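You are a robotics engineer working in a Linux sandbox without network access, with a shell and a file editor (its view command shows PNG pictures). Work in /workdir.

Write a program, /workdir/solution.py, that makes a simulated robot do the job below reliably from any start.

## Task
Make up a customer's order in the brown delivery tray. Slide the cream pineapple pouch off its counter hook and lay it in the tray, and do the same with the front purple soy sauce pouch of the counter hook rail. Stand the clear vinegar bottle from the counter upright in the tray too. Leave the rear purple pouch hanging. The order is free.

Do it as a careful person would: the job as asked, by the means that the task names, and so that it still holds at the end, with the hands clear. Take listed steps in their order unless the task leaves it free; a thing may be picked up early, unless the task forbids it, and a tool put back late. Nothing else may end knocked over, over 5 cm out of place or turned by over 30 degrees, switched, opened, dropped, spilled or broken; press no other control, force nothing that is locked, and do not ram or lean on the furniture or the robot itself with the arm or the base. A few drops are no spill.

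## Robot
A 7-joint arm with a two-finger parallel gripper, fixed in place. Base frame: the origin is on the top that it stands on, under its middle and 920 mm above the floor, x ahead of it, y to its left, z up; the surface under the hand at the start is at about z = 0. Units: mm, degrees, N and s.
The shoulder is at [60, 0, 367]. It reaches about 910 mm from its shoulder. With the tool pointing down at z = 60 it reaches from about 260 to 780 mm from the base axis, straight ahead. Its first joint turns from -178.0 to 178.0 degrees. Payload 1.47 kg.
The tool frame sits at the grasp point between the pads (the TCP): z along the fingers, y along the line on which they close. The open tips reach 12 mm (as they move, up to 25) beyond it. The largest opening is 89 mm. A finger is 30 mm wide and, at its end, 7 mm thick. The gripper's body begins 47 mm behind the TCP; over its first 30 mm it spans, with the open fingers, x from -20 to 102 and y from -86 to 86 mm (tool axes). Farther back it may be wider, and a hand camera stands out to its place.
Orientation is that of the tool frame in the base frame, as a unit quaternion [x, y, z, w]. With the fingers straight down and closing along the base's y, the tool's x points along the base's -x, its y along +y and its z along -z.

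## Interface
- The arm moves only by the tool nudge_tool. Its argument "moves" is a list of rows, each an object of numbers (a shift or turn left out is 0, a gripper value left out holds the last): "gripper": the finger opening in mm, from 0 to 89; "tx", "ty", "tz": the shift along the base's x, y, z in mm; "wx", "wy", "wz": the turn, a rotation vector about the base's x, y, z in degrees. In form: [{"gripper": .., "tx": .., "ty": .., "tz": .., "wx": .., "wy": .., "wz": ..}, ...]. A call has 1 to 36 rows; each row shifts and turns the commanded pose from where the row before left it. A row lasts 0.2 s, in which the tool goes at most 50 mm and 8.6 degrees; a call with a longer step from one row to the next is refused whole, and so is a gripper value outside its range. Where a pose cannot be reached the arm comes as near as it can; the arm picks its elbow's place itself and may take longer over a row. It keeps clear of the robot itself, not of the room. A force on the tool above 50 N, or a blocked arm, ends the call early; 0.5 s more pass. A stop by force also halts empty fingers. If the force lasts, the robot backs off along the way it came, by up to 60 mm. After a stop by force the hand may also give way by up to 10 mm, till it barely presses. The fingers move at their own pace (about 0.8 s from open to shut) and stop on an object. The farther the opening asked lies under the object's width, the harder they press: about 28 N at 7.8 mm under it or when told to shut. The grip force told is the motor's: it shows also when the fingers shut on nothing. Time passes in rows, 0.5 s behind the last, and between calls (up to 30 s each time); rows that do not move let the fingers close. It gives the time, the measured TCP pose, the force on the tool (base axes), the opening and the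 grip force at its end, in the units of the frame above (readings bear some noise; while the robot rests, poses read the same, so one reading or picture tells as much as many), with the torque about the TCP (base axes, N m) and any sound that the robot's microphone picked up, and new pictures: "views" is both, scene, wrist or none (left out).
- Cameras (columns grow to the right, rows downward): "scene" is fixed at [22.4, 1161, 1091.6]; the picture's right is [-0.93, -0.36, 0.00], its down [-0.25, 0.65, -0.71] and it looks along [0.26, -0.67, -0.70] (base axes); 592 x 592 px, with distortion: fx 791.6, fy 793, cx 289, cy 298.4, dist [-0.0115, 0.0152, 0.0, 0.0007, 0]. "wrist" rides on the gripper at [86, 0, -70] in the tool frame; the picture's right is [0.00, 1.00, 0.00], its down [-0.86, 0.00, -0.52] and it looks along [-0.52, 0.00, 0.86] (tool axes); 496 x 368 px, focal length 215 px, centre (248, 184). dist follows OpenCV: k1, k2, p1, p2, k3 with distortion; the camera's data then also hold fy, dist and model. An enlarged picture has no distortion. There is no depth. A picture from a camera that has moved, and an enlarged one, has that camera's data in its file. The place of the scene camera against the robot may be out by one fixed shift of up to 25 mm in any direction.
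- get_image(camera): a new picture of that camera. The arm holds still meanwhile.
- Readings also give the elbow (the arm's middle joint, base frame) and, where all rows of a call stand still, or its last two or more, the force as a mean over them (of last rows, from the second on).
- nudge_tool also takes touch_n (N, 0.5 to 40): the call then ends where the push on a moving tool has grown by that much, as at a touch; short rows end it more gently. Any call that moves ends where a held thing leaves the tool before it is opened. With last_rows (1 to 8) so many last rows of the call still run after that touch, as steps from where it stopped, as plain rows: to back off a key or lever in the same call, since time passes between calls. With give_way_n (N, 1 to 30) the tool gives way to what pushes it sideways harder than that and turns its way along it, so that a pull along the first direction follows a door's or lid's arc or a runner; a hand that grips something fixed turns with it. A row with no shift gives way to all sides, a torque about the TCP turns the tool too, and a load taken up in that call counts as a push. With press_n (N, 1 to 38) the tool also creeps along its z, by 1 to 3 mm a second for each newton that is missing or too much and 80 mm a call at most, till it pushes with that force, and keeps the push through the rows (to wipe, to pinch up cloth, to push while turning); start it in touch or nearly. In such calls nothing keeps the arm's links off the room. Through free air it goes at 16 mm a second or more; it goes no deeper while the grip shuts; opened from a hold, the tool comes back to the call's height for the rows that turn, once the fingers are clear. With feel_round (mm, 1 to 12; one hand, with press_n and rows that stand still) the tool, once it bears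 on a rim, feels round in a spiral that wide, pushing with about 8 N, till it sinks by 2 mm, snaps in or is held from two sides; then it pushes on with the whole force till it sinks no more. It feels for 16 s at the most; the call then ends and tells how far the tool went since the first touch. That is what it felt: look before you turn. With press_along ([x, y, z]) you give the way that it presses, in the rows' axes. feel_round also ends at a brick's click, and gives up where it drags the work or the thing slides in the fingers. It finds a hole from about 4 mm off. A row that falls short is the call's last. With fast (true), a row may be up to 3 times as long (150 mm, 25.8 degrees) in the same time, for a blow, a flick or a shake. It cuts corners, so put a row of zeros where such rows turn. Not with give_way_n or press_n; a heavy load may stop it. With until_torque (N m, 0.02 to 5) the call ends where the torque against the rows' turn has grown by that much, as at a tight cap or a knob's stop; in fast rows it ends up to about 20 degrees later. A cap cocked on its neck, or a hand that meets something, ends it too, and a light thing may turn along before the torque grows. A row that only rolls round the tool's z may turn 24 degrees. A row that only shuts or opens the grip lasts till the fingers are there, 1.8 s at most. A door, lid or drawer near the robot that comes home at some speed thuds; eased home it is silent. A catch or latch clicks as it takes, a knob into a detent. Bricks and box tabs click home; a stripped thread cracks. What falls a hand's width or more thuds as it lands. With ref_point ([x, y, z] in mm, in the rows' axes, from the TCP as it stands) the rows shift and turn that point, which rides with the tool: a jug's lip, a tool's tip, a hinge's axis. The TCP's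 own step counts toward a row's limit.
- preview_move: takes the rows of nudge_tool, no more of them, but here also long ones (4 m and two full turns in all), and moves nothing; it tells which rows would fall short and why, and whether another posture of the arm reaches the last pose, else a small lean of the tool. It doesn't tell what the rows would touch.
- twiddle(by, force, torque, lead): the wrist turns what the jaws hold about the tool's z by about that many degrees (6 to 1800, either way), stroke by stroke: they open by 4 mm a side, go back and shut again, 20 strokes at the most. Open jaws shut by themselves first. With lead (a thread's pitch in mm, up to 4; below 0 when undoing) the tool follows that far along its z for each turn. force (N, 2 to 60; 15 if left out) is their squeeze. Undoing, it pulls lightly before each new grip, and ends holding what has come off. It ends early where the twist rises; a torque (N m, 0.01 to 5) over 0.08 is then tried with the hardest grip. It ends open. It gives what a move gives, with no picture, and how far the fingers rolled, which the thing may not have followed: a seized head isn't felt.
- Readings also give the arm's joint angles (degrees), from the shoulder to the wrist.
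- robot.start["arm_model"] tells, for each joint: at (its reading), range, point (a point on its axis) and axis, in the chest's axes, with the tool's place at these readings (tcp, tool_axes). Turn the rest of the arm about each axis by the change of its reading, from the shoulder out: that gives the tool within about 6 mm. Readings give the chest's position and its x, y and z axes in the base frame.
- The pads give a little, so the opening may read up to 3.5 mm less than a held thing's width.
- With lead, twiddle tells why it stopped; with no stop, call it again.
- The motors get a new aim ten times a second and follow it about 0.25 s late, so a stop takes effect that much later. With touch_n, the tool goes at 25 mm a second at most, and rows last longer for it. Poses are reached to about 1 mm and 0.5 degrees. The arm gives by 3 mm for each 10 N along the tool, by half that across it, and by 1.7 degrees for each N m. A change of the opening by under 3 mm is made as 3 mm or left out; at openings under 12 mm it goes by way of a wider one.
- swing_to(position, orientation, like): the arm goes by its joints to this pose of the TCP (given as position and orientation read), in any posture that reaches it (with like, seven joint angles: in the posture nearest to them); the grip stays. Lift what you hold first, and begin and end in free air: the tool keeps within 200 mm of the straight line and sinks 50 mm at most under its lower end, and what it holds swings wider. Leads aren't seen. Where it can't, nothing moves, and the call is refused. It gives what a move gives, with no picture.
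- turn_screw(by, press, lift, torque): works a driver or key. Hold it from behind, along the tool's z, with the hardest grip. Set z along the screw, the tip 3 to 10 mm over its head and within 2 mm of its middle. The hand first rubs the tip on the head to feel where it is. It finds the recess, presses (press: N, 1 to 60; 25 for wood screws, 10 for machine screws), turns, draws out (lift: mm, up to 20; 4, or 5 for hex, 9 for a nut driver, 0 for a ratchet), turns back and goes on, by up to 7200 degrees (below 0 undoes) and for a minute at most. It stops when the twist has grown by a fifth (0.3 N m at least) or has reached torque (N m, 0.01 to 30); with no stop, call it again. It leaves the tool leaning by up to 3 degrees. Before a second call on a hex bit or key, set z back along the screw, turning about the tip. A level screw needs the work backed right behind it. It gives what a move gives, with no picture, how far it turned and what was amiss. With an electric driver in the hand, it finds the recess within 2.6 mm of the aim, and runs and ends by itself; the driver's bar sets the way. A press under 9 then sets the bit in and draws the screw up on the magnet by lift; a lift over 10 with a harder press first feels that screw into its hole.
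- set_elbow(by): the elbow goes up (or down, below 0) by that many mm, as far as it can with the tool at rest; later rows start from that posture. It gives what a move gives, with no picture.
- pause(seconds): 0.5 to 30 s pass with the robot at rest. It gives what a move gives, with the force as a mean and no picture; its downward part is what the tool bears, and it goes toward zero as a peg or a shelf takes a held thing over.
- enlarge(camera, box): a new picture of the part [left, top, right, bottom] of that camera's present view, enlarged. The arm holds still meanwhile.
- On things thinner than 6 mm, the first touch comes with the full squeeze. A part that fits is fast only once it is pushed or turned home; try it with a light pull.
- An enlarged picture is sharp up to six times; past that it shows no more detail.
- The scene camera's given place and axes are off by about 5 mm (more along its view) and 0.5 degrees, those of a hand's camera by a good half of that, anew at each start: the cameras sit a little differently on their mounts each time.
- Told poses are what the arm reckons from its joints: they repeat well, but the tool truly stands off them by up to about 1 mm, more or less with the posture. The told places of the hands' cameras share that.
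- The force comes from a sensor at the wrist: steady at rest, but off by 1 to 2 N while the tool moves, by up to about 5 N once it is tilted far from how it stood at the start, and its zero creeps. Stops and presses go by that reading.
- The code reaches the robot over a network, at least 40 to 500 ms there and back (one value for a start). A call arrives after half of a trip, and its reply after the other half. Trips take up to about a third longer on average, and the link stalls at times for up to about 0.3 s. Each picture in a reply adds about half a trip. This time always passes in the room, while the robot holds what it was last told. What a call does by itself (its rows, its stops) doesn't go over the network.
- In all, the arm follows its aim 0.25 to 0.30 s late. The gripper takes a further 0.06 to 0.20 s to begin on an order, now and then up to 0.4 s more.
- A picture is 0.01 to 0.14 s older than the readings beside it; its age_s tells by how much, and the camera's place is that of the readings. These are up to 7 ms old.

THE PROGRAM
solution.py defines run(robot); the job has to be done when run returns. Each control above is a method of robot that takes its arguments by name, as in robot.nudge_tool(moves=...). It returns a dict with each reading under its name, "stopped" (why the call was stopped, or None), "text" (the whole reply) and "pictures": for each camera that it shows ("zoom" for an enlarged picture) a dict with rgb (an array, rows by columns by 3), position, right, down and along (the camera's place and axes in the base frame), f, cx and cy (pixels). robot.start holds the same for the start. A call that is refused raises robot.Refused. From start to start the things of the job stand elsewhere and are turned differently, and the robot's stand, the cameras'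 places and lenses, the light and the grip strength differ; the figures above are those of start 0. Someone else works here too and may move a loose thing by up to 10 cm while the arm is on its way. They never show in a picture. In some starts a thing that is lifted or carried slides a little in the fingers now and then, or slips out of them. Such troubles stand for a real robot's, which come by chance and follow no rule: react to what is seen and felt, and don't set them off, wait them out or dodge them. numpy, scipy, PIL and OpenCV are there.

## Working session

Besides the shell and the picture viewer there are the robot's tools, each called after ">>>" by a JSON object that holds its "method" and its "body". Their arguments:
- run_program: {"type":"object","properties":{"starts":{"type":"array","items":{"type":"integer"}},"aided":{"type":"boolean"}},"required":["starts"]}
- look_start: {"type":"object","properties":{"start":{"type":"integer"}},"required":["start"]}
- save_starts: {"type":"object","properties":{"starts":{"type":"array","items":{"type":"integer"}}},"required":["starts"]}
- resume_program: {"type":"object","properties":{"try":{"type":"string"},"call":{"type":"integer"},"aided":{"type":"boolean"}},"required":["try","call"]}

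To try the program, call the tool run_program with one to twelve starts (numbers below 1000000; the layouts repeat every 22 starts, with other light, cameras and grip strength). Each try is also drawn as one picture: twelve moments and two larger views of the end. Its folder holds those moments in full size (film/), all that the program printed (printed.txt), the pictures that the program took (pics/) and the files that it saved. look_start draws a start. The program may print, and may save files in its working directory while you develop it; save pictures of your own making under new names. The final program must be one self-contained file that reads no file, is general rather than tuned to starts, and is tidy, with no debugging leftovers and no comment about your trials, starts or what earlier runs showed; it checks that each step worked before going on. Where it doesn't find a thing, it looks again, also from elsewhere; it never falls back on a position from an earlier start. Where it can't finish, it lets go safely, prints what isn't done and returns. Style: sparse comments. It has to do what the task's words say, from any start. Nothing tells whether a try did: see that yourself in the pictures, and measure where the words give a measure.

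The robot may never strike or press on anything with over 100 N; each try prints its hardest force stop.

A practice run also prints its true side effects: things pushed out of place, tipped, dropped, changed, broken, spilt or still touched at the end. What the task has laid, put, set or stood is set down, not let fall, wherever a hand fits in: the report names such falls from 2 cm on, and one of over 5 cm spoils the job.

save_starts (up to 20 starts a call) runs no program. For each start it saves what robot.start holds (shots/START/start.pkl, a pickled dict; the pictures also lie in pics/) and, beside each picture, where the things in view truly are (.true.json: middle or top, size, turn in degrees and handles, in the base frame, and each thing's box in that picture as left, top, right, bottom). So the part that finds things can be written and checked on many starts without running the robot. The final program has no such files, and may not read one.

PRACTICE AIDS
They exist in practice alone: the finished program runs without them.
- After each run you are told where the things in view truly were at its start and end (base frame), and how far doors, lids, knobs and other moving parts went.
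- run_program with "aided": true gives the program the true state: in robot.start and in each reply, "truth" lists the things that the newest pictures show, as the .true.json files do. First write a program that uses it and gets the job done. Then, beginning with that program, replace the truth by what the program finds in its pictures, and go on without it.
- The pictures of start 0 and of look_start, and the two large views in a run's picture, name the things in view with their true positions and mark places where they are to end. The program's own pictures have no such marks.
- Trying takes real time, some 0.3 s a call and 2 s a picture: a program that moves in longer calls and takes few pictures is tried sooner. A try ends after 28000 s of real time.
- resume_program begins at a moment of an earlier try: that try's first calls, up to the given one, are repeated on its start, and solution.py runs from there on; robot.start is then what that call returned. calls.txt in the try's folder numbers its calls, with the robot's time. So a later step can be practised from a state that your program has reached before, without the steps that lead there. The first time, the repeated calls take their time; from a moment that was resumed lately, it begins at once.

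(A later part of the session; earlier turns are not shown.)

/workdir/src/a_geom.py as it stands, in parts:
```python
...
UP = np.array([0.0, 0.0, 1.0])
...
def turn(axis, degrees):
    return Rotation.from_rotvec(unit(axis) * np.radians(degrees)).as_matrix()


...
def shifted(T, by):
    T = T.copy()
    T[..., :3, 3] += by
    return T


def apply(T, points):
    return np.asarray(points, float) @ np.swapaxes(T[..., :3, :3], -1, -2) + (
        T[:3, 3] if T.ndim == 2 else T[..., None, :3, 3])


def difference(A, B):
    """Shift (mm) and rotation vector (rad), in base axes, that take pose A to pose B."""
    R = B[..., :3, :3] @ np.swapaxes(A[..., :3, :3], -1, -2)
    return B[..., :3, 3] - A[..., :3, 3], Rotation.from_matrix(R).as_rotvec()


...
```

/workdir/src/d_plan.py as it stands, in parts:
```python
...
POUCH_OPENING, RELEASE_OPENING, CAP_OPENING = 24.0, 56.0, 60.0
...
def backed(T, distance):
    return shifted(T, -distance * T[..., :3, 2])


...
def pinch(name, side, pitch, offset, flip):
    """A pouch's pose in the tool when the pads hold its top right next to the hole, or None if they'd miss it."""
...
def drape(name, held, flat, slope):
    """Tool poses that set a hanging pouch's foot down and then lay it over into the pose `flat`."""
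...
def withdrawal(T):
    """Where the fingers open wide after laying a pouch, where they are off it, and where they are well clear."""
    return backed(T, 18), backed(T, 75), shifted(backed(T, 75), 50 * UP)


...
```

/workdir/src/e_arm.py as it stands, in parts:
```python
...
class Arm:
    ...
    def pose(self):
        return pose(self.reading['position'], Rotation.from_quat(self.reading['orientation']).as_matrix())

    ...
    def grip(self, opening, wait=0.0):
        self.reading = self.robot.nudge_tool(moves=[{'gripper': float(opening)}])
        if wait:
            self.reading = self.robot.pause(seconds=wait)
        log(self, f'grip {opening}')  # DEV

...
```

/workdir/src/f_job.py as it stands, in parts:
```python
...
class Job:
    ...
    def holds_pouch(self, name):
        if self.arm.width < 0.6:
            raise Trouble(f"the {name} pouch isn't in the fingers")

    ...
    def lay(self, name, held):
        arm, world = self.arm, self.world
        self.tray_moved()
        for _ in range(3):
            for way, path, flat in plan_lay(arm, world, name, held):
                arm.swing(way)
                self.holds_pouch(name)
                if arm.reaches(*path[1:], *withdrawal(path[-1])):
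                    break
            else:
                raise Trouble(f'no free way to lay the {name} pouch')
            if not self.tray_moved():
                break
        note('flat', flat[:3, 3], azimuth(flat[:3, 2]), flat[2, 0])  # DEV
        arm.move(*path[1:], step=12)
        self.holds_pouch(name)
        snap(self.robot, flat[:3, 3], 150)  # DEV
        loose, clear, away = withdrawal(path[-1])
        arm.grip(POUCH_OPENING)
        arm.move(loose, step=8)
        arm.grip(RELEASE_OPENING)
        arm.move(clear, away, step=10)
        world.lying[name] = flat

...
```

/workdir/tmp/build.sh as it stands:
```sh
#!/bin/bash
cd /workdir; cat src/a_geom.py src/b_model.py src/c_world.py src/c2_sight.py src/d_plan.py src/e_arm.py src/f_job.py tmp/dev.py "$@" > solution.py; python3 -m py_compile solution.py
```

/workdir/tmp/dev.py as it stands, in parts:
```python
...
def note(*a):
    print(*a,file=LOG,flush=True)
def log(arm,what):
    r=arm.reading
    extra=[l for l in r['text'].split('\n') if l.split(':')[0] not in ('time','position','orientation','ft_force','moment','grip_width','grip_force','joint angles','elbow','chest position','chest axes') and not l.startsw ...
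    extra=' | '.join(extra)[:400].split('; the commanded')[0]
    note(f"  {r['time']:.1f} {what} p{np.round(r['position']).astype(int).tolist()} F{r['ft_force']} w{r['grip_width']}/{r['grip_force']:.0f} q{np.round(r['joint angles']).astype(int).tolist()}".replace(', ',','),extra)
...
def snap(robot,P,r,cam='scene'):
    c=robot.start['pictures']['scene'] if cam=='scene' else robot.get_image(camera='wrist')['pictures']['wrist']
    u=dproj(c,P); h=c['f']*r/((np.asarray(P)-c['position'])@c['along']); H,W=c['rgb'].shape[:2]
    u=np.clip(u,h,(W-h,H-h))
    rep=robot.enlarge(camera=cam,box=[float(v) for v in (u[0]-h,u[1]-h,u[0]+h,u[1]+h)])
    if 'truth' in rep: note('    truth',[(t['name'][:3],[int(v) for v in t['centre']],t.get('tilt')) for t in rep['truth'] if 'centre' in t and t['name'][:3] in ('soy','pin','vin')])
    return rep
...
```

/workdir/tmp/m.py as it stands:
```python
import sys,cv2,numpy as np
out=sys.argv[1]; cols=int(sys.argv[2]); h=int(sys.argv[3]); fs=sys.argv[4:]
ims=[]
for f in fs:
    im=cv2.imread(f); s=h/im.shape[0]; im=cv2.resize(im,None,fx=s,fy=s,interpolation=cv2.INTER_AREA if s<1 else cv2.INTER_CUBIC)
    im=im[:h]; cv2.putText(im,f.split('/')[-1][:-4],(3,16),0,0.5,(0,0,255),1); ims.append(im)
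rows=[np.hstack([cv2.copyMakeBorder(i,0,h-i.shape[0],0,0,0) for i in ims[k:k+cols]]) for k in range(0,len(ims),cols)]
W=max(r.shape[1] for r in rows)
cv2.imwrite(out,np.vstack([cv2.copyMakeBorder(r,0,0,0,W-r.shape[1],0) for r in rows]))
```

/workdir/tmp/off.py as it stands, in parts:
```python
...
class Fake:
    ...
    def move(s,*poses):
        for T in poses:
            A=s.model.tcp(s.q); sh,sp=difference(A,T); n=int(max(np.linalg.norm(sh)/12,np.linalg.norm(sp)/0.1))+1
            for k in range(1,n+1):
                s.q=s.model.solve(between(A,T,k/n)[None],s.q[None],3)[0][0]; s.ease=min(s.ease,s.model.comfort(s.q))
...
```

View /workdir/tmp/v.png

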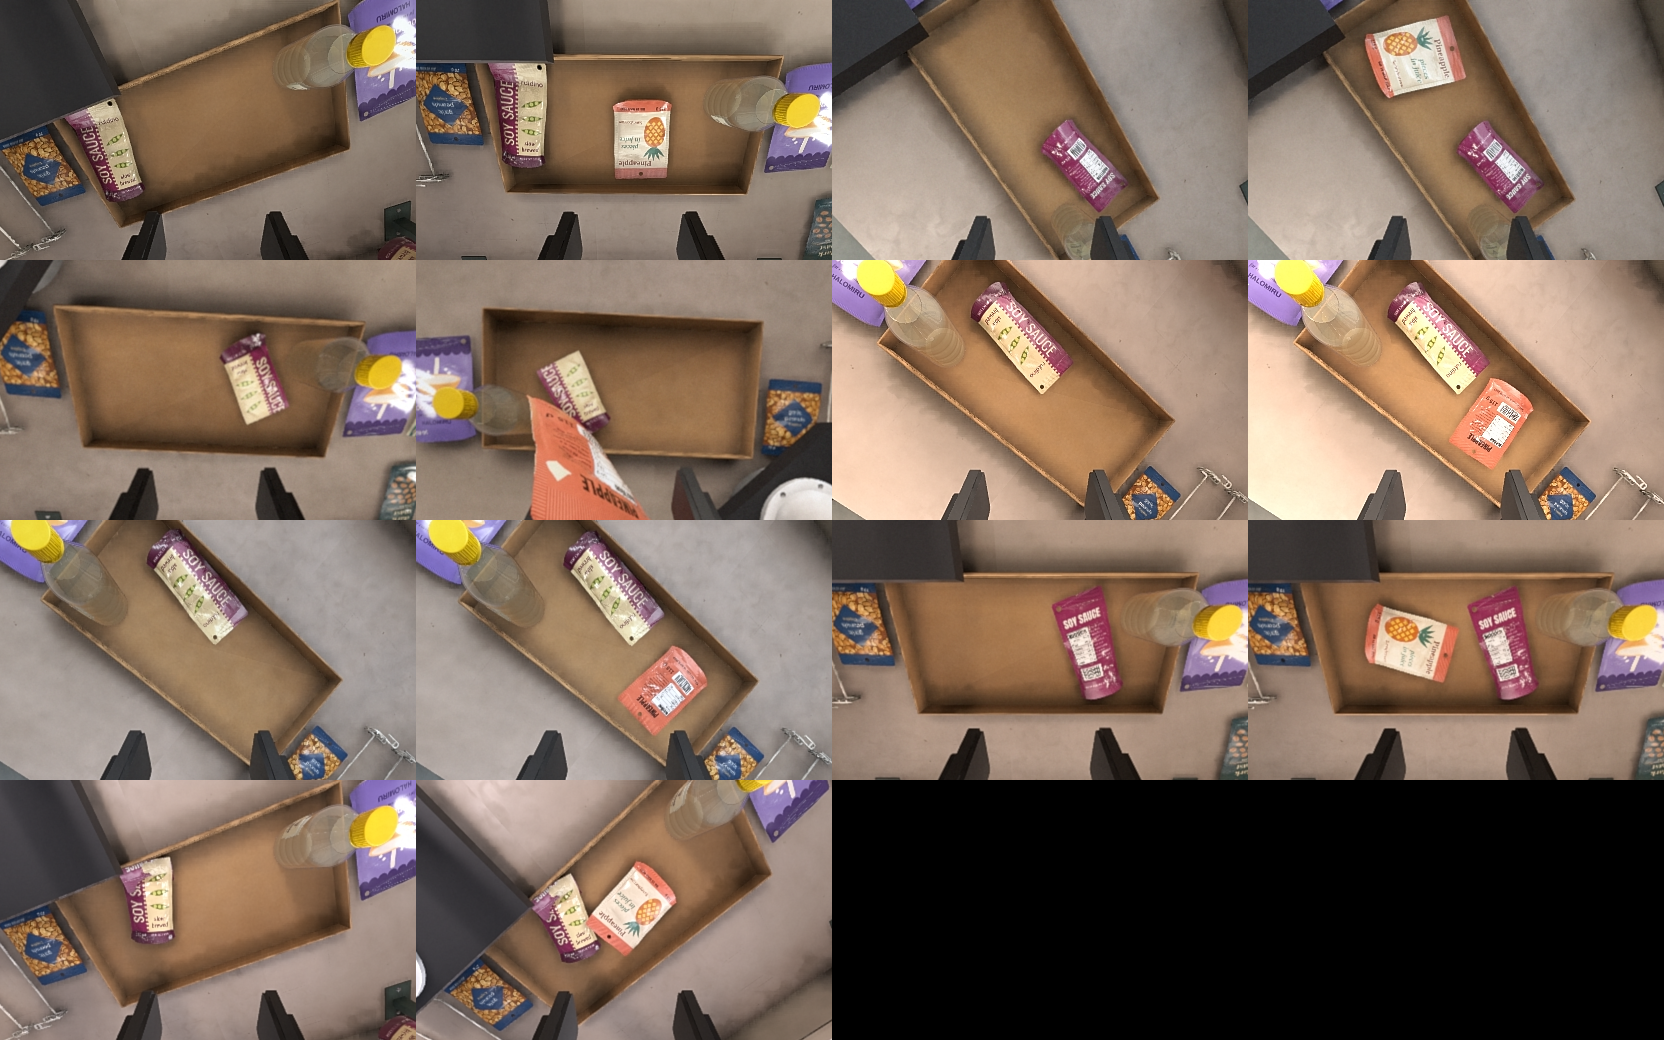

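```bash
cd /workdir && cp src/f_job.py tmp/f_job_015.py && python3 - <<'E'
s=open('src/f_job.py').read()
s=s.replace("""        arm.move(*path[1:], step=12)
        self.holds_pouch(name)
        snap(self.robot, flat[:3, 3], 150)  # DEV
        loose, clear, away = withdrawal(path[-1])
        arm.grip(POUCH_OPENING)
        arm.move(loose, step=8)
        arm.grip(RELEASE_OPENING)
        arm.move(clear, away, step=10)
""","""        def film(): snap(self.robot, flat[:3, 3]+40*UP, 150); self.robot.get_image(camera='wrist')  # DEV
        film()  # DEV
        for T in path[1:]:
            arm.move(T, step=12); film()
        self.holds_pouch(name)
        loose, clear, away = withdrawal(path[-1])
        arm.grip(POUCH_OPENING); film()
        arm.move(loose, step=8); film()
        arm.grip(RELEASE_OPENING); film()
        arm.move(clear, step=10); film()
        arm.move(away, step=10); film()
""")
open('src/f_job.py','w').write(s)
E
tmp/build.sh; grep -n "grip 0" -A8 runs/015_start63/log.txt | cut -c1-110 | sed -n 10,40p
```

```text
--
43:  66.5 grip 0 p[507,582,259] F[-0.7,0.0,0.5] w10.4/28 q[75,41,-34,91,92,37,78] 
44-  69.7 move p[464,583,263] F[0.0,0.6,-1.9] w1.6/25 q[76,38,-34,94,89,44,79] 
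45-  72.7 move p[422,581,265] F[0.3,0.6,-1.6] w1.6/25 q[80,32,-32,102,89,39,78] 
46-  75.2 move p[390,582,267] F[0.1,0.2,-1.7] w1.6/25 q[80,31,-33,102,87,49,89] 
47-  76.8 move p[378,582,274] F[0.7,0.4,-1.6] w1.6/25 q[76,32,-31,101,86,57,97] 
48-  78.7 move p[359,582,288] F[0.3,0.1,-1.6] w1.6/24 q[78,28,-31,104,84,55,98] 
49-  81.5 move p[334,582,318] F[-0.1,0.3,-1.3] w1.6/25 q[87,19,-31,111,82,38,92] 
50-tray check [-0.9  1.   0. ] -0.4 0.47 False
51-  84.2 swing dq 2.6 p[308,513,305] F[-0.1,0.5,-1.6] w1.6/25 q[77,10,-23,117,56,46,73] 
--
73:  124.7 grip 0 p[528,313,280] F[0.3,-0.3,2.6] w5.2/27 q[44,15,1,112,-49,52,-20] 
74-  128.2 move p[484,315,287] F[0.1,0.1,-2.3] w1.6/25 q[38,24,6,90,-17,81,-41] 
75-  132.2 move p[421,314,291] F[0.2,-0.1,-1.1] w1.6/24 q[40,16,8,102,-17,79,-35] 
76-  134.3 move p[396,316,293] F[0.3,-0.3,-0.9] w1.6/24 q[38,20,10,95,-8,89,-44] 
77-  135.9 move p[388,315,298] F[0.6,-0.4,-1.3] w1.6/25 q[36,26,10,87,-3,99,-48] 
78-  137.8 move p[370,315,312] F[0.0,-0.2,-1.4] w1.6/24 q[36,23,11,89,-2,100,-47] 
79-  140.8 move p[340,316,343] F[0.1,-0.1,-1.2] w1.6/25 q[40,9,12,102,-7,92,-38] 
80-tray check [-1.  0.  0.] -0.2 0.6 False
81-  143.8 swing dq 3.5 p[268,376,266] F[-0.1,-0.1,-1.2] w1.6/25 q[46,4,16,121,-4,66,0] 
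```

>>> {"method": "run_program", "body": {"starts": [13,63]}}

```text
start 13: the program ran to its end; ended at 167 s after 149 calls; force stops 0; side effects: none; picture: runs/016_start13/film.png
truly, at the start (base frame, mm): soy sauce pouch middle [781.0, 63.0, 194.0], turned -134.0 degrees; delivery tray top [396.0, 57.0, 4.0], turned -45.0 degrees; pineapple pouch middle [590.0, -179.0, 216.0], turned -134.0 degrees; vinegar bottle middle [221.0, -407.0, 94.0], turned -12.0 degrees; third counter hook middle [549.0, -139.0, 294.0], turned -135.0 degrees; bottle cap middle [221.0, -407.0, 183.0], turned -12.0 degrees
truly, at the end (base frame, mm): soy sauce pouch middle [467.0, 127.0, 13.0]; delivery tray top [396.0, 57.0, 4.0], turned -45.0 degrees; pineapple pouch middle [316.0, -1.0, 11.0]; vinegar bottle middle [477.0, 215.0, 98.0], turned 78.0 degrees; bottle cap middle [477.0, 215.0, 187.0], turned 78.0 degrees; third counter hook middle [551.0, -137.0, 295.0], turned -135.0 degrees
truly, parts that move: shop scale tare button slides from 0 (shut) to 2 (open) mm: -0 at the start, -0 to -0 on the way, -0 at the end

start 63: the program ran to its end; ended at 187 s after 150 calls; force stops 0; side effects: none; picture: runs/016_start63/film.png
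truly, at the start (base frame, mm): soy sauce pouch middle [508.0, 597.0, 194.0], turned -89.0 degrees; delivery tray top [240.0, 320.0, 4.0], turned 0.0 degrees; pineapple pouch middle [544.0, 290.0, 216.0], turned -89.0 degrees; vinegar bottle middle [628.0, 43.0, 94.0], turned -59.0 degrees
truly, at the end (base frame, mm): soy sauce pouch middle [226.0, 164.0, 12.0]; delivery tray top [240.0, 320.0, 4.0], turned 0.0 degrees; pineapple pouch middle [248.0, 336.0, 11.0]; vinegar bottle middle [188.0, 486.0, 98.0], turned -59.0 degrees; bottle cap middle [188.0, 486.0, 187.0], turned -59.0 degrees; third counter hook middle [486.0, 290.0, 295.0], turned -90.0 degrees
```

```bash
cd /workdir; for s in 13 63; do ls runs/016_start$s/pics | grep zoom.png | tr '\n' ' '; echo; grep -n "flat\|grip 0" runs/016_start$s/log.txt | cut -c1-120; done; Z=$(ls runs/016_start13/pics/*zoom.png | sed -n 2,12p); python3 tmp/m.py tmp/v.png 4 380 $Z
```

```text
048_zoom.png 065_zoom.png 068_zoom.png 071_zoom.png 075_zoom.png 078_zoom.png 081_zoom.png 084_zoom.png 088_zoom.png 091_zoom.png 094_zoom.png 098_zoom.png 117_zoom.png 133_zoom.png 136_zoom.png 139_zoom.png 142_zoom.png 145_zoom.png 149_zoom.png 152_zoom.png 155_zoom.png 158_zoom.png 162_zoom.png 165_zoom.png 
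19:  23.8 grip 0 p[220,-407,192] F[0.3,0.3,0.6] w30.7/28 q[-62,6,-6,134,1,39,-144] 
42:  61.3 grip 0 p[771,52,260] F[-3.9,-1.8,-3.6] w8.5/28 q[-5,35,2,100,112,41,-139] 
54:flat [447.9 107.5  17. ] 0.1767996000101163 -0.9999999999999999
77:  118.9 grip 0 p[598,-152,281] F[-0.4,0.3,1.5] w1.5/25 q[-4,16,-2,110,-39,54,-32] 
89:flat [321.  -20.1  15. ] 120.17679960001011 0.9999999999999999
050_zoom.png 067_zoom.png 070_zoom.png 073_zoom.png 077_zoom.png 080_zoom.png 084_zoom.png 087_zoom.png 091_zoom.png 094_zoom.png 097_zoom.png 101_zoom.png 119_zoom.png 133_zoom.png 136_zoom.png 139_zoom.png 142_zoom.png 146_zoom.png 149_zoom.png 152_zoom.png 155_zoom.png 158_zoom.png 162_zoom.png 165_zoom.png 
18:  23.0 grip 0 p[620,44,188] F[0.2,0.8,0.3] w30.8/28 q[16,23,-2,137,-146,57,-11] 
43:  67.1 grip 0 p[507,583,258] F[-0.5,0.1,0.2] w10.4/28 q[75,42,-34,90,93,38,77] 
55:flat [240.4 163.2  17. ] 179.98385926334146 -0.9999999999999998
77:  133.5 grip 0 p[528,314,282] F[0.9,0.8,3.4] w4.8/26 q[46,15,-1,112,-48,52,-21] 
88:flat [240.5 343.2  15. ] -75.01614073665858 -1.0
```

View /workdir/tmp/v.png

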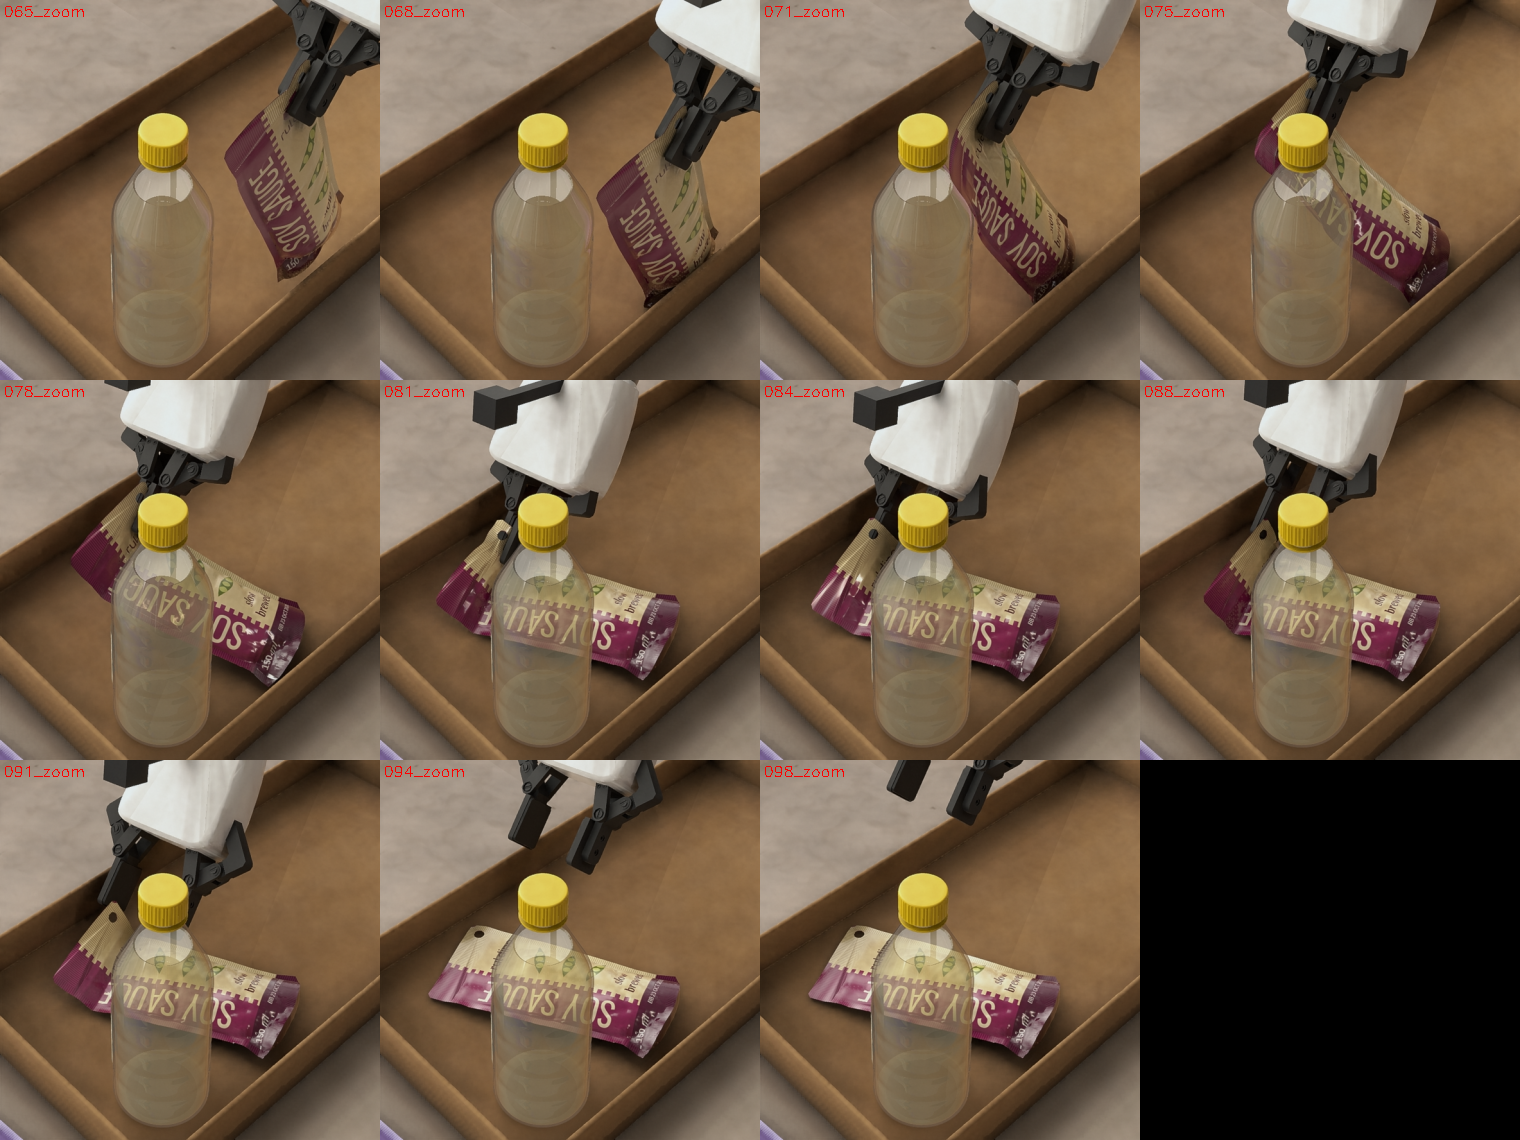

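```bash
cd /workdir && P=runs/016_start13/pics; ls $P | grep wrist.png | tr '\n' ' '; python3 tmp/m.py tmp/v.png 4 300 $P/133_zoom.png $P/134_wrist.png $P/145_zoom.png $P/146_wrist.png $P/149_zoom.png $P/150_wrist.png $P/152_zoom.png $P/153_wrist.png $P/155_zoom.png $P/156_wrist.png $P/158_zoom.png $P/159_wrist.png $P/162_zoom.png $P/163_wrist.png $P/165_zoom.png $P/166_wrist.png
```

```text
000_wrist.png 005_wrist.png 010_wrist.png 015_wrist.png 031_wrist.png 036_wrist.png 038_wrist.png 066_wrist.png 069_wrist.png 072_wrist.png 076_wrist.png 079_wrist.png 082_wrist.png 086_wrist.png 089_wrist.png 092_wrist.png 095_wrist.png 099_wrist.png 103_wrist.png 107_wrist.png 110_wrist.png 134_wrist.png 137_wrist.png 140_wrist.png 143_wrist.png 147_wrist.png 150_wrist.png 153_wrist.png 156_wrist.png 159_wrist.png 163_wrist.png 166_wrist.png 168_wrist.png 173_wrist.png [ WARN:0@0.030] global loadsave.cpp:275 findDecoder imread_('runs/016_start13/pics/146_wrist.png'): can't open/read file: check file path/integrity
Traceback (most recent call last):
  File "/workdir/tmp/m.py", line 5, in <module>
    im=cv2.imread(f); s=h/im.shape[0]; im=cv2.resize(im,None,fx=s,fy=s,interpolation=cv2.INTER_AREA if s<1 else cv2.INTER_CUBIC)
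                          ^^^^^^^^
AttributeError: 'NoneType' object has no attribute 'shape'
```

View /workdir/tmp/v.png

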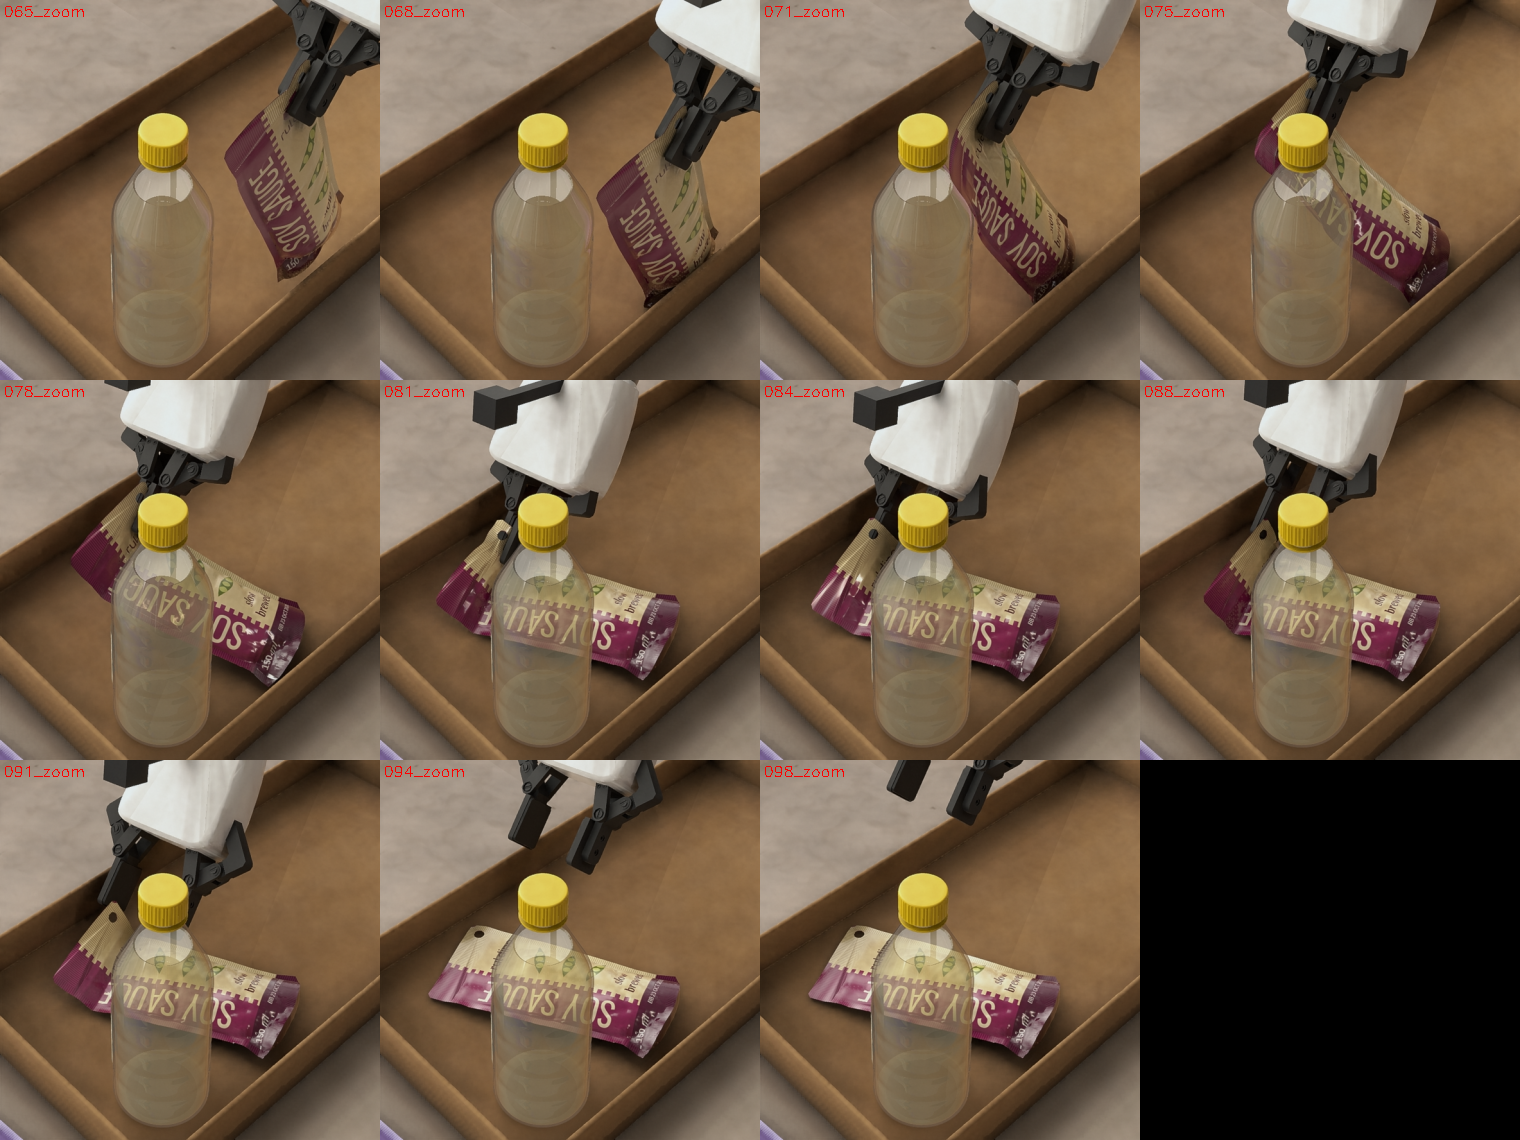

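```bash
cd /workdir && P=runs/016_start13/pics; python3 tmp/m.py tmp/v.png 4 270 $(ls $P/*.png | awk -F/ '{n=substr($NF,1,3)+0; if ((n>=133&&n<=134)||(n>=145&&n<=166)) print}' | grep -v scene)
```

```text
(no output)
```

View /workdir/tmp/v.png

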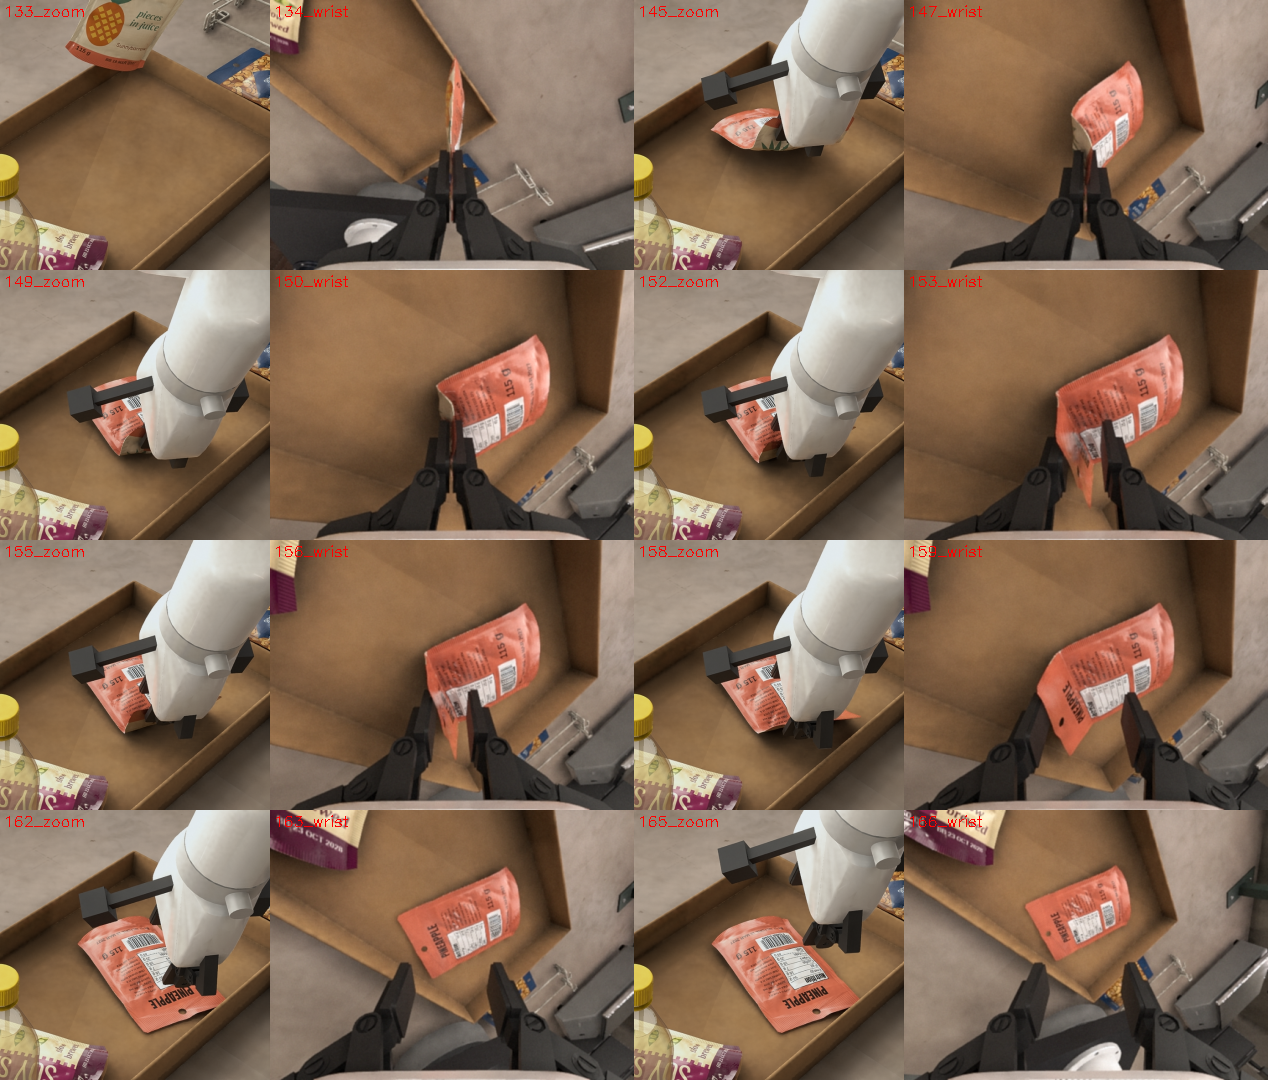

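```bash
cd /workdir && cut -c1-150 runs/015_start13/calls.txt | sed -n '56,66p;90,104p'; head -3 runs/015_start13/calls.txt | cut -c1-200
```

```text
56 89.3 s nudge_tool
57 90.8 s nudge_tool
58 93.6 s nudge_tool
59 94.6 s swing_to
60 96.3 s swing_to
61 97.9 s swing_to
62 98.0 s get_image
63 99.3 s nudge_tool
64 101.5 s swing_to
65 101.5 s get_image
66 105.2 s swing_to
90 145.4 s nudge_tool
91 148.4 s nudge_tool
92 150.4 s swing_to
93 150.4 s get_image
94 151.7 s nudge_tool
95 154.6 s swing_to
96 157.4 s swing_to
97 157.5 s get_image
1 3.8 s swing_to
2 6.4 s swing_to
3 9.0 s swing_to
```

```bash
cd /workdir && cat > tmp/x_stuck.py <<'E'
def run(robot):
    arm=Arm(robot)
    def film():
        robot.enlarge(camera='wrist',box=[130,120,366,356]); log(arm,'film')
    T=arm.pose
    film()
    arm.move(backed(T,25),step=10); film()
    arm.move(backed(T,57),step=10); film()
    arm.move(shifted(backed(T,57),50*UP),step=10); film()
    robot.get_image(camera='scene')
    arm.move(shifted(backed(T,57),100*UP),step=10); film()
    robot.get_image(camera='scene')
E
tmp/build.sh tmp/x_stuck.py
```

```text
(no output)
```

>>> {"method": "resume_program", "body": {"try": "015_start13", "call": 90}}

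```text
start 13: the program ran to its end; ended at 152 s after 11 calls; force stops 0; side effects: pine pack is still touched; picture: runs/017_start13/film.png
truly, at the start (base frame, mm): soy sauce pouch middle [781.0, 63.0, 194.0], turned -134.0 degrees; delivery tray top [396.0, 57.0, 4.0], turned -45.0 degrees; pineapple pouch middle [590.0, -179.0, 216.0], turned -134.0 degrees; vinegar bottle middle [221.0, -407.0, 94.0], turned -12.0 degrees; third counter hook middle [549.0, -139.0, 294.0], turned -135.0 degrees; bottle cap middle [221.0, -407.0, 183.0], turned -12.0 degrees
truly, at the end (base frame, mm): soy sauce pouch middle [451.0, 126.0, 13.0]; delivery tray top [396.0, 57.0, 4.0], turned -45.0 degrees; pineapple pouch middle [308.0, 87.0, 133.0]; vinegar bottle middle [475.0, 215.0, 98.0], turned 78.0 degrees; bottle cap middle [475.0, 215.0, 187.0], turned 78.0 degrees; delivery tray middle [396.0, 57.0, 20.0], turned -45.0 degrees; peanut bag middle [141.0, -141.0, 10.0], turned -137.0 degrees; third counter hook middle [548.0, -139.0, 295.0], turned -135.0 degrees; spare hook middle [114.0, -221.0, 9.0], turned -9.0 degrees; coconut milk pouch middle [619.0, 301.0, 9.0], turned -129.0 degrees
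```

```bash
cd /workdir && cut -c1-100 runs/017_start13/log.txt; python3 tmp/m.py tmp/v.png 3 450 $(ls runs/017_start13/pics/*zoom.png) $(ls runs/017_start13/pics/*scene.png | tail -1)
```

```text
  145.4 film p[311,48,62] F[0.0,0.5,0.8] w55.9/0 q[18,12,2,160,-65,28,76] 
  146.7 move p[309,58,84] F[0.3,0.7,0.7] w55.9/0 q[19,5,5,162,-56,31,69] 
  146.7 film p[309,58,84] F[0.3,0.7,0.7] w55.9/0 q[19,5,5,162,-56,31,69] 
  148.3 move p[307,72,113] F[-0.1,0.5,0.9] w55.9/0 q[21,-2,8,163,-44,36,61] 
  148.3 film p[307,72,113] F[-0.1,0.5,0.9] w55.9/0 q[21,-2,8,163,-44,36,61] 
  150.2 move p[307,71,163] F[-0.5,0.9,0.2] w55.9/0 q[24,-15,8,164,-31,45,49] 
  150.2 film p[307,71,163] F[-0.5,0.9,0.2] w55.9/0 q[24,-15,8,164,-31,45,49] 
  152.2 move p[307,72,214] F[-0.1,0.4,0.3] w55.9/0 q[27,-25,7,162,-25,56,42] 
  152.2 film p[307,72,214] F[-0.1,0.4,0.3] w55.9/0 q[27,-25,7,162,-25,56,42] 
```

View /workdir/tmp/v.png

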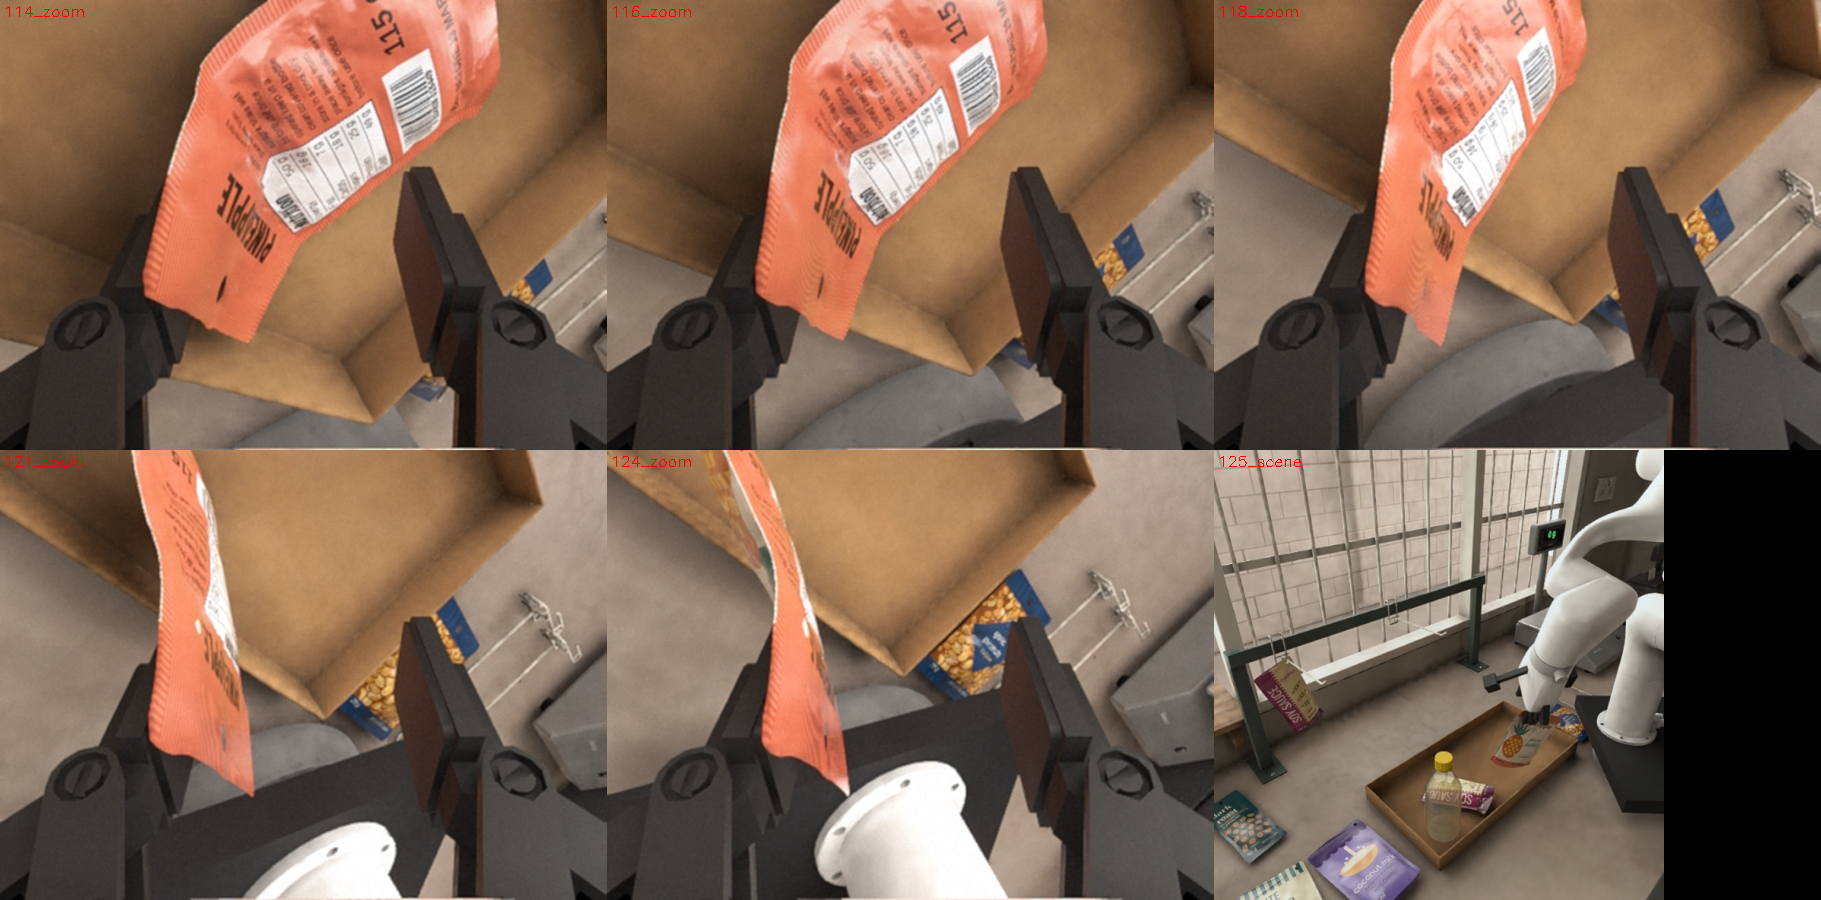

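```bash
cd /workdir && cut -c1-150 runs/015_start13/calls.txt | sed -n '68,89p' | tr '\n' ';'; cat > tmp/x_stuck.py <<'E'
def run(robot):
    arm=Arm(robot)
    def film():
        robot.enlarge(camera='wrist',box=[130,120,366,356]); log(arm,'film'+str(arm.reading['moment']))
    film()
    arm.grip(56,wait=1.0); film()
E
tmp/build.sh tmp/x_stuck.py
```

```text
68 108.3 s swing_to;69 108.3 s preview_move;70 112.5 s nudge_tool;71 113.8 s nudge_tool;72 115.3 s pause;73 115.4 s enlarge;74 118.5 s nudge_tool;75 122.3 s nudge_tool;76 124.3 s nudge_tool;77 125.5 s nudge_tool;78 127.3 s nudge_tool;79 130.1 s nudge_tool;80 130.2 s get_image;81 133.5 s swing_to;82 134.8 s swing_to;83 136.1 s swing_to;84 136.1 s preview_move;85 136.2 s get_image;86 141.7 s nudge_tool;87 141.8 s enlarge;88 143.0 s nudge_tool;89 144.2 s nudge_tool;
```

>>> {"method": "resume_program", "body": {"try": "015_start13", "call": 84}}

```text
start 13: the program ran to its end; ended at 139 s after 4 calls; force stops 0; side effects: pine pack was dropped, not set down; picture: runs/018_start13/film.png
truly, at the start (base frame, mm): soy sauce pouch middle [781.0, 63.0, 194.0], turned -134.0 degrees; delivery tray top [396.0, 57.0, 4.0], turned -45.0 degrees; pineapple pouch middle [590.0, -179.0, 216.0], turned -134.0 degrees; vinegar bottle middle [221.0, -407.0, 94.0], turned -12.0 degrees; third counter hook middle [549.0, -139.0, 294.0], turned -135.0 degrees; bottle cap middle [221.0, -407.0, 183.0], turned -12.0 degrees
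truly, at the end (base frame, mm): soy sauce pouch middle [451.0, 126.0, 13.0]; delivery tray top [396.0, 57.0, 4.0], turned -45.0 degrees; pineapple pouch middle [274.0, -61.0, 13.0]; vinegar bottle middle [475.0, 215.0, 98.0], turned 78.0 degrees; delivery tray middle [396.0, 57.0, 20.0], turned -45.0 degrees; third counter hook middle [548.0, -139.0, 295.0], turned -135.0 degrees; peanut bag middle [141.0, -141.0, 10.0], turned -137.0 degrees; spare hook middle [114.0, -221.0, 9.0], turned -9.0 degrees; bottle cap middle [475.0, 215.0, 187.0], turned 78.0 degrees; spare hook middle [55.0, -293.0, 9.0], turned -5.0 degrees
```

```bash
cd /workdir && cat > tmp/x_stuck.py <<'E'
def rebuild(arm,name,centre,az,face):
    best=(1e9,)
    for yaw in (az,az+180):
        flat=pose(centre,turn(UP,yaw)@turn((0,1,0),90*face))
        for side,pitch,offset,flip,slope,f in product((-1,1),range(20,91,7),(27,35),(-1,1),(50,65,80),(1,-1)):
            flat=pose(centre,turn(UP,yaw)@turn((0,1,0),90*f))
            held=pinch(name,side,pitch,offset,flip)
            if held is None: continue
            p=drape(name,held,flat,slope); sh,sp=difference(arm.pose,p[0]); e=np.linalg.norm(sh)+100*np.linalg.norm(sp)+np.linalg.norm(p[-1][:3,3]-(313,40,45))
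            if e<best[0]: best=(e,held,flat,slope,p,(side,pitch,offset,flip))
    note(best[0],best[3],best[5]); note(apply(np.linalg.inv(best[1]),[(x,0,z) for x in (-15,15) for z in (25,-13)]))
    return best[1:5]
def run(robot):
    arm=Arm(robot)
    held,flat,slope,path=rebuild(arm,'pineapple',(320.7,-19.9,15),120.09,1)
    def film():
        robot.enlarge(camera='wrist',box=[130,70,366,306]); log(arm,'film'+str(arm.reading['moment']))
    for T in path[1:]:
        arm.move(T,step=12); film()
    loose,clear,away=withdrawal(path[-1])
    arm.grip(24); film(); arm.move(loose,step=8); arm.grip(56); film(); arm.move(clear,away,step=10); film()
E
tmp/build.sh tmp/x_stuck.py
```

```text
(no output)
```

>>> {"method": "resume_program", "body": {"try": "015_start13", "call": 84}}

```text
start 13: the program ran to its end; ended at 152 s after 17 calls; force stops 0; side effects: pine pack is still touched; picture: runs/019_start13/film.png
truly, at the start (base frame, mm): soy sauce pouch middle [781.0, 63.0, 194.0], turned -134.0 degrees; delivery tray top [396.0, 57.0, 4.0], turned -45.0 degrees; pineapple pouch middle [590.0, -179.0, 216.0], turned -134.0 degrees; vinegar bottle middle [221.0, -407.0, 94.0], turned -12.0 degrees; third counter hook middle [549.0, -139.0, 294.0], turned -135.0 degrees; bottle cap middle [221.0, -407.0, 183.0], turned -12.0 degrees
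truly, at the end (base frame, mm): soy sauce pouch middle [451.0, 126.0, 13.0]; delivery tray top [396.0, 57.0, 4.0], turned -45.0 degrees; pineapple pouch middle [312.0, 74.0, 79.0]; vinegar bottle middle [475.0, 215.0, 98.0], turned 78.0 degrees; delivery tray middle [396.0, 57.0, 20.0], turned -45.0 degrees; bottle cap middle [475.0, 215.0, 187.0], turned 78.0 degrees; peanut bag middle [141.0, -141.0, 10.0], turned -137.0 degrees; spare hook middle [114.0, -221.0, 9.0], turned -9.0 degrees; third counter hook middle [548.0, -139.0, 295.0], turned -135.0 degrees; coconut milk pouch middle [619.0, 301.0, 9.0], turned -129.0 degrees
```

```bash
cd /workdir && grep -v " move \| grip " runs/019_start13/log.txt | cut -c1-110; python3 tmp/m.py tmp/v.png 4 360 $(ls runs/019_start13/pics/*zoom.png)
```

```text
1.429880145765211 65 (1, 69, 27, 1)
[[ 0.   5.5 48.8]
 [ 0.  19.1 84.2]
 [ 0.  33.5 38. ]
 [ 0.  47.1 73.5]]
  138.1 film[-0.01,-0.04,-0.01] p[333,-110,168] F[-0.3,-0.1,-0.6] w1.5/25 q[14,-21,-42,164,-25,33,-12] 
  139.8 film[0.01,0.03,0.0] p[326,-54,157] F[0.1,0.0,-0.2] w1.5/24 q[12,-22,-26,170,-33,30,9] 
  141.7 film[-0.07,-0.06,0.03] p[320,-4,128] F[-0.6,1.2,1.5] w1.5/25 q[12,-12,-7,170,-47,28,41] 
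  143.4 film[0.05,0.02,-0.01] p[315,28,86] F[-0.2,0.7,1.3] w1.5/25 q[16,4,1,164,-61,29,67] 
  144.9 film[-0.03,0.05,-0.03] p[313,40,45] F[-0.4,1.6,1.5] w1.5/25 q[18,16,0,159,-73,26,81] 
  146.0 film[0.0,0.0,0.0] p[313,40,45] F[-0.2,0.7,1.3] w24.1/0 q[18,16,0,158,-72,26,81] 
  148.6 film[0.05,0.0,0.0] p[312,47,61] F[-0.1,0.1,1.1] w55.9/0 q[18,12,2,160,-66,28,76] 
  151.7 film[-0.05,0.03,-0.02] p[307,71,162] F[0.0,0.7,0.3] w55.9/0 q[24,-15,8,164,-32,44,49] 
```

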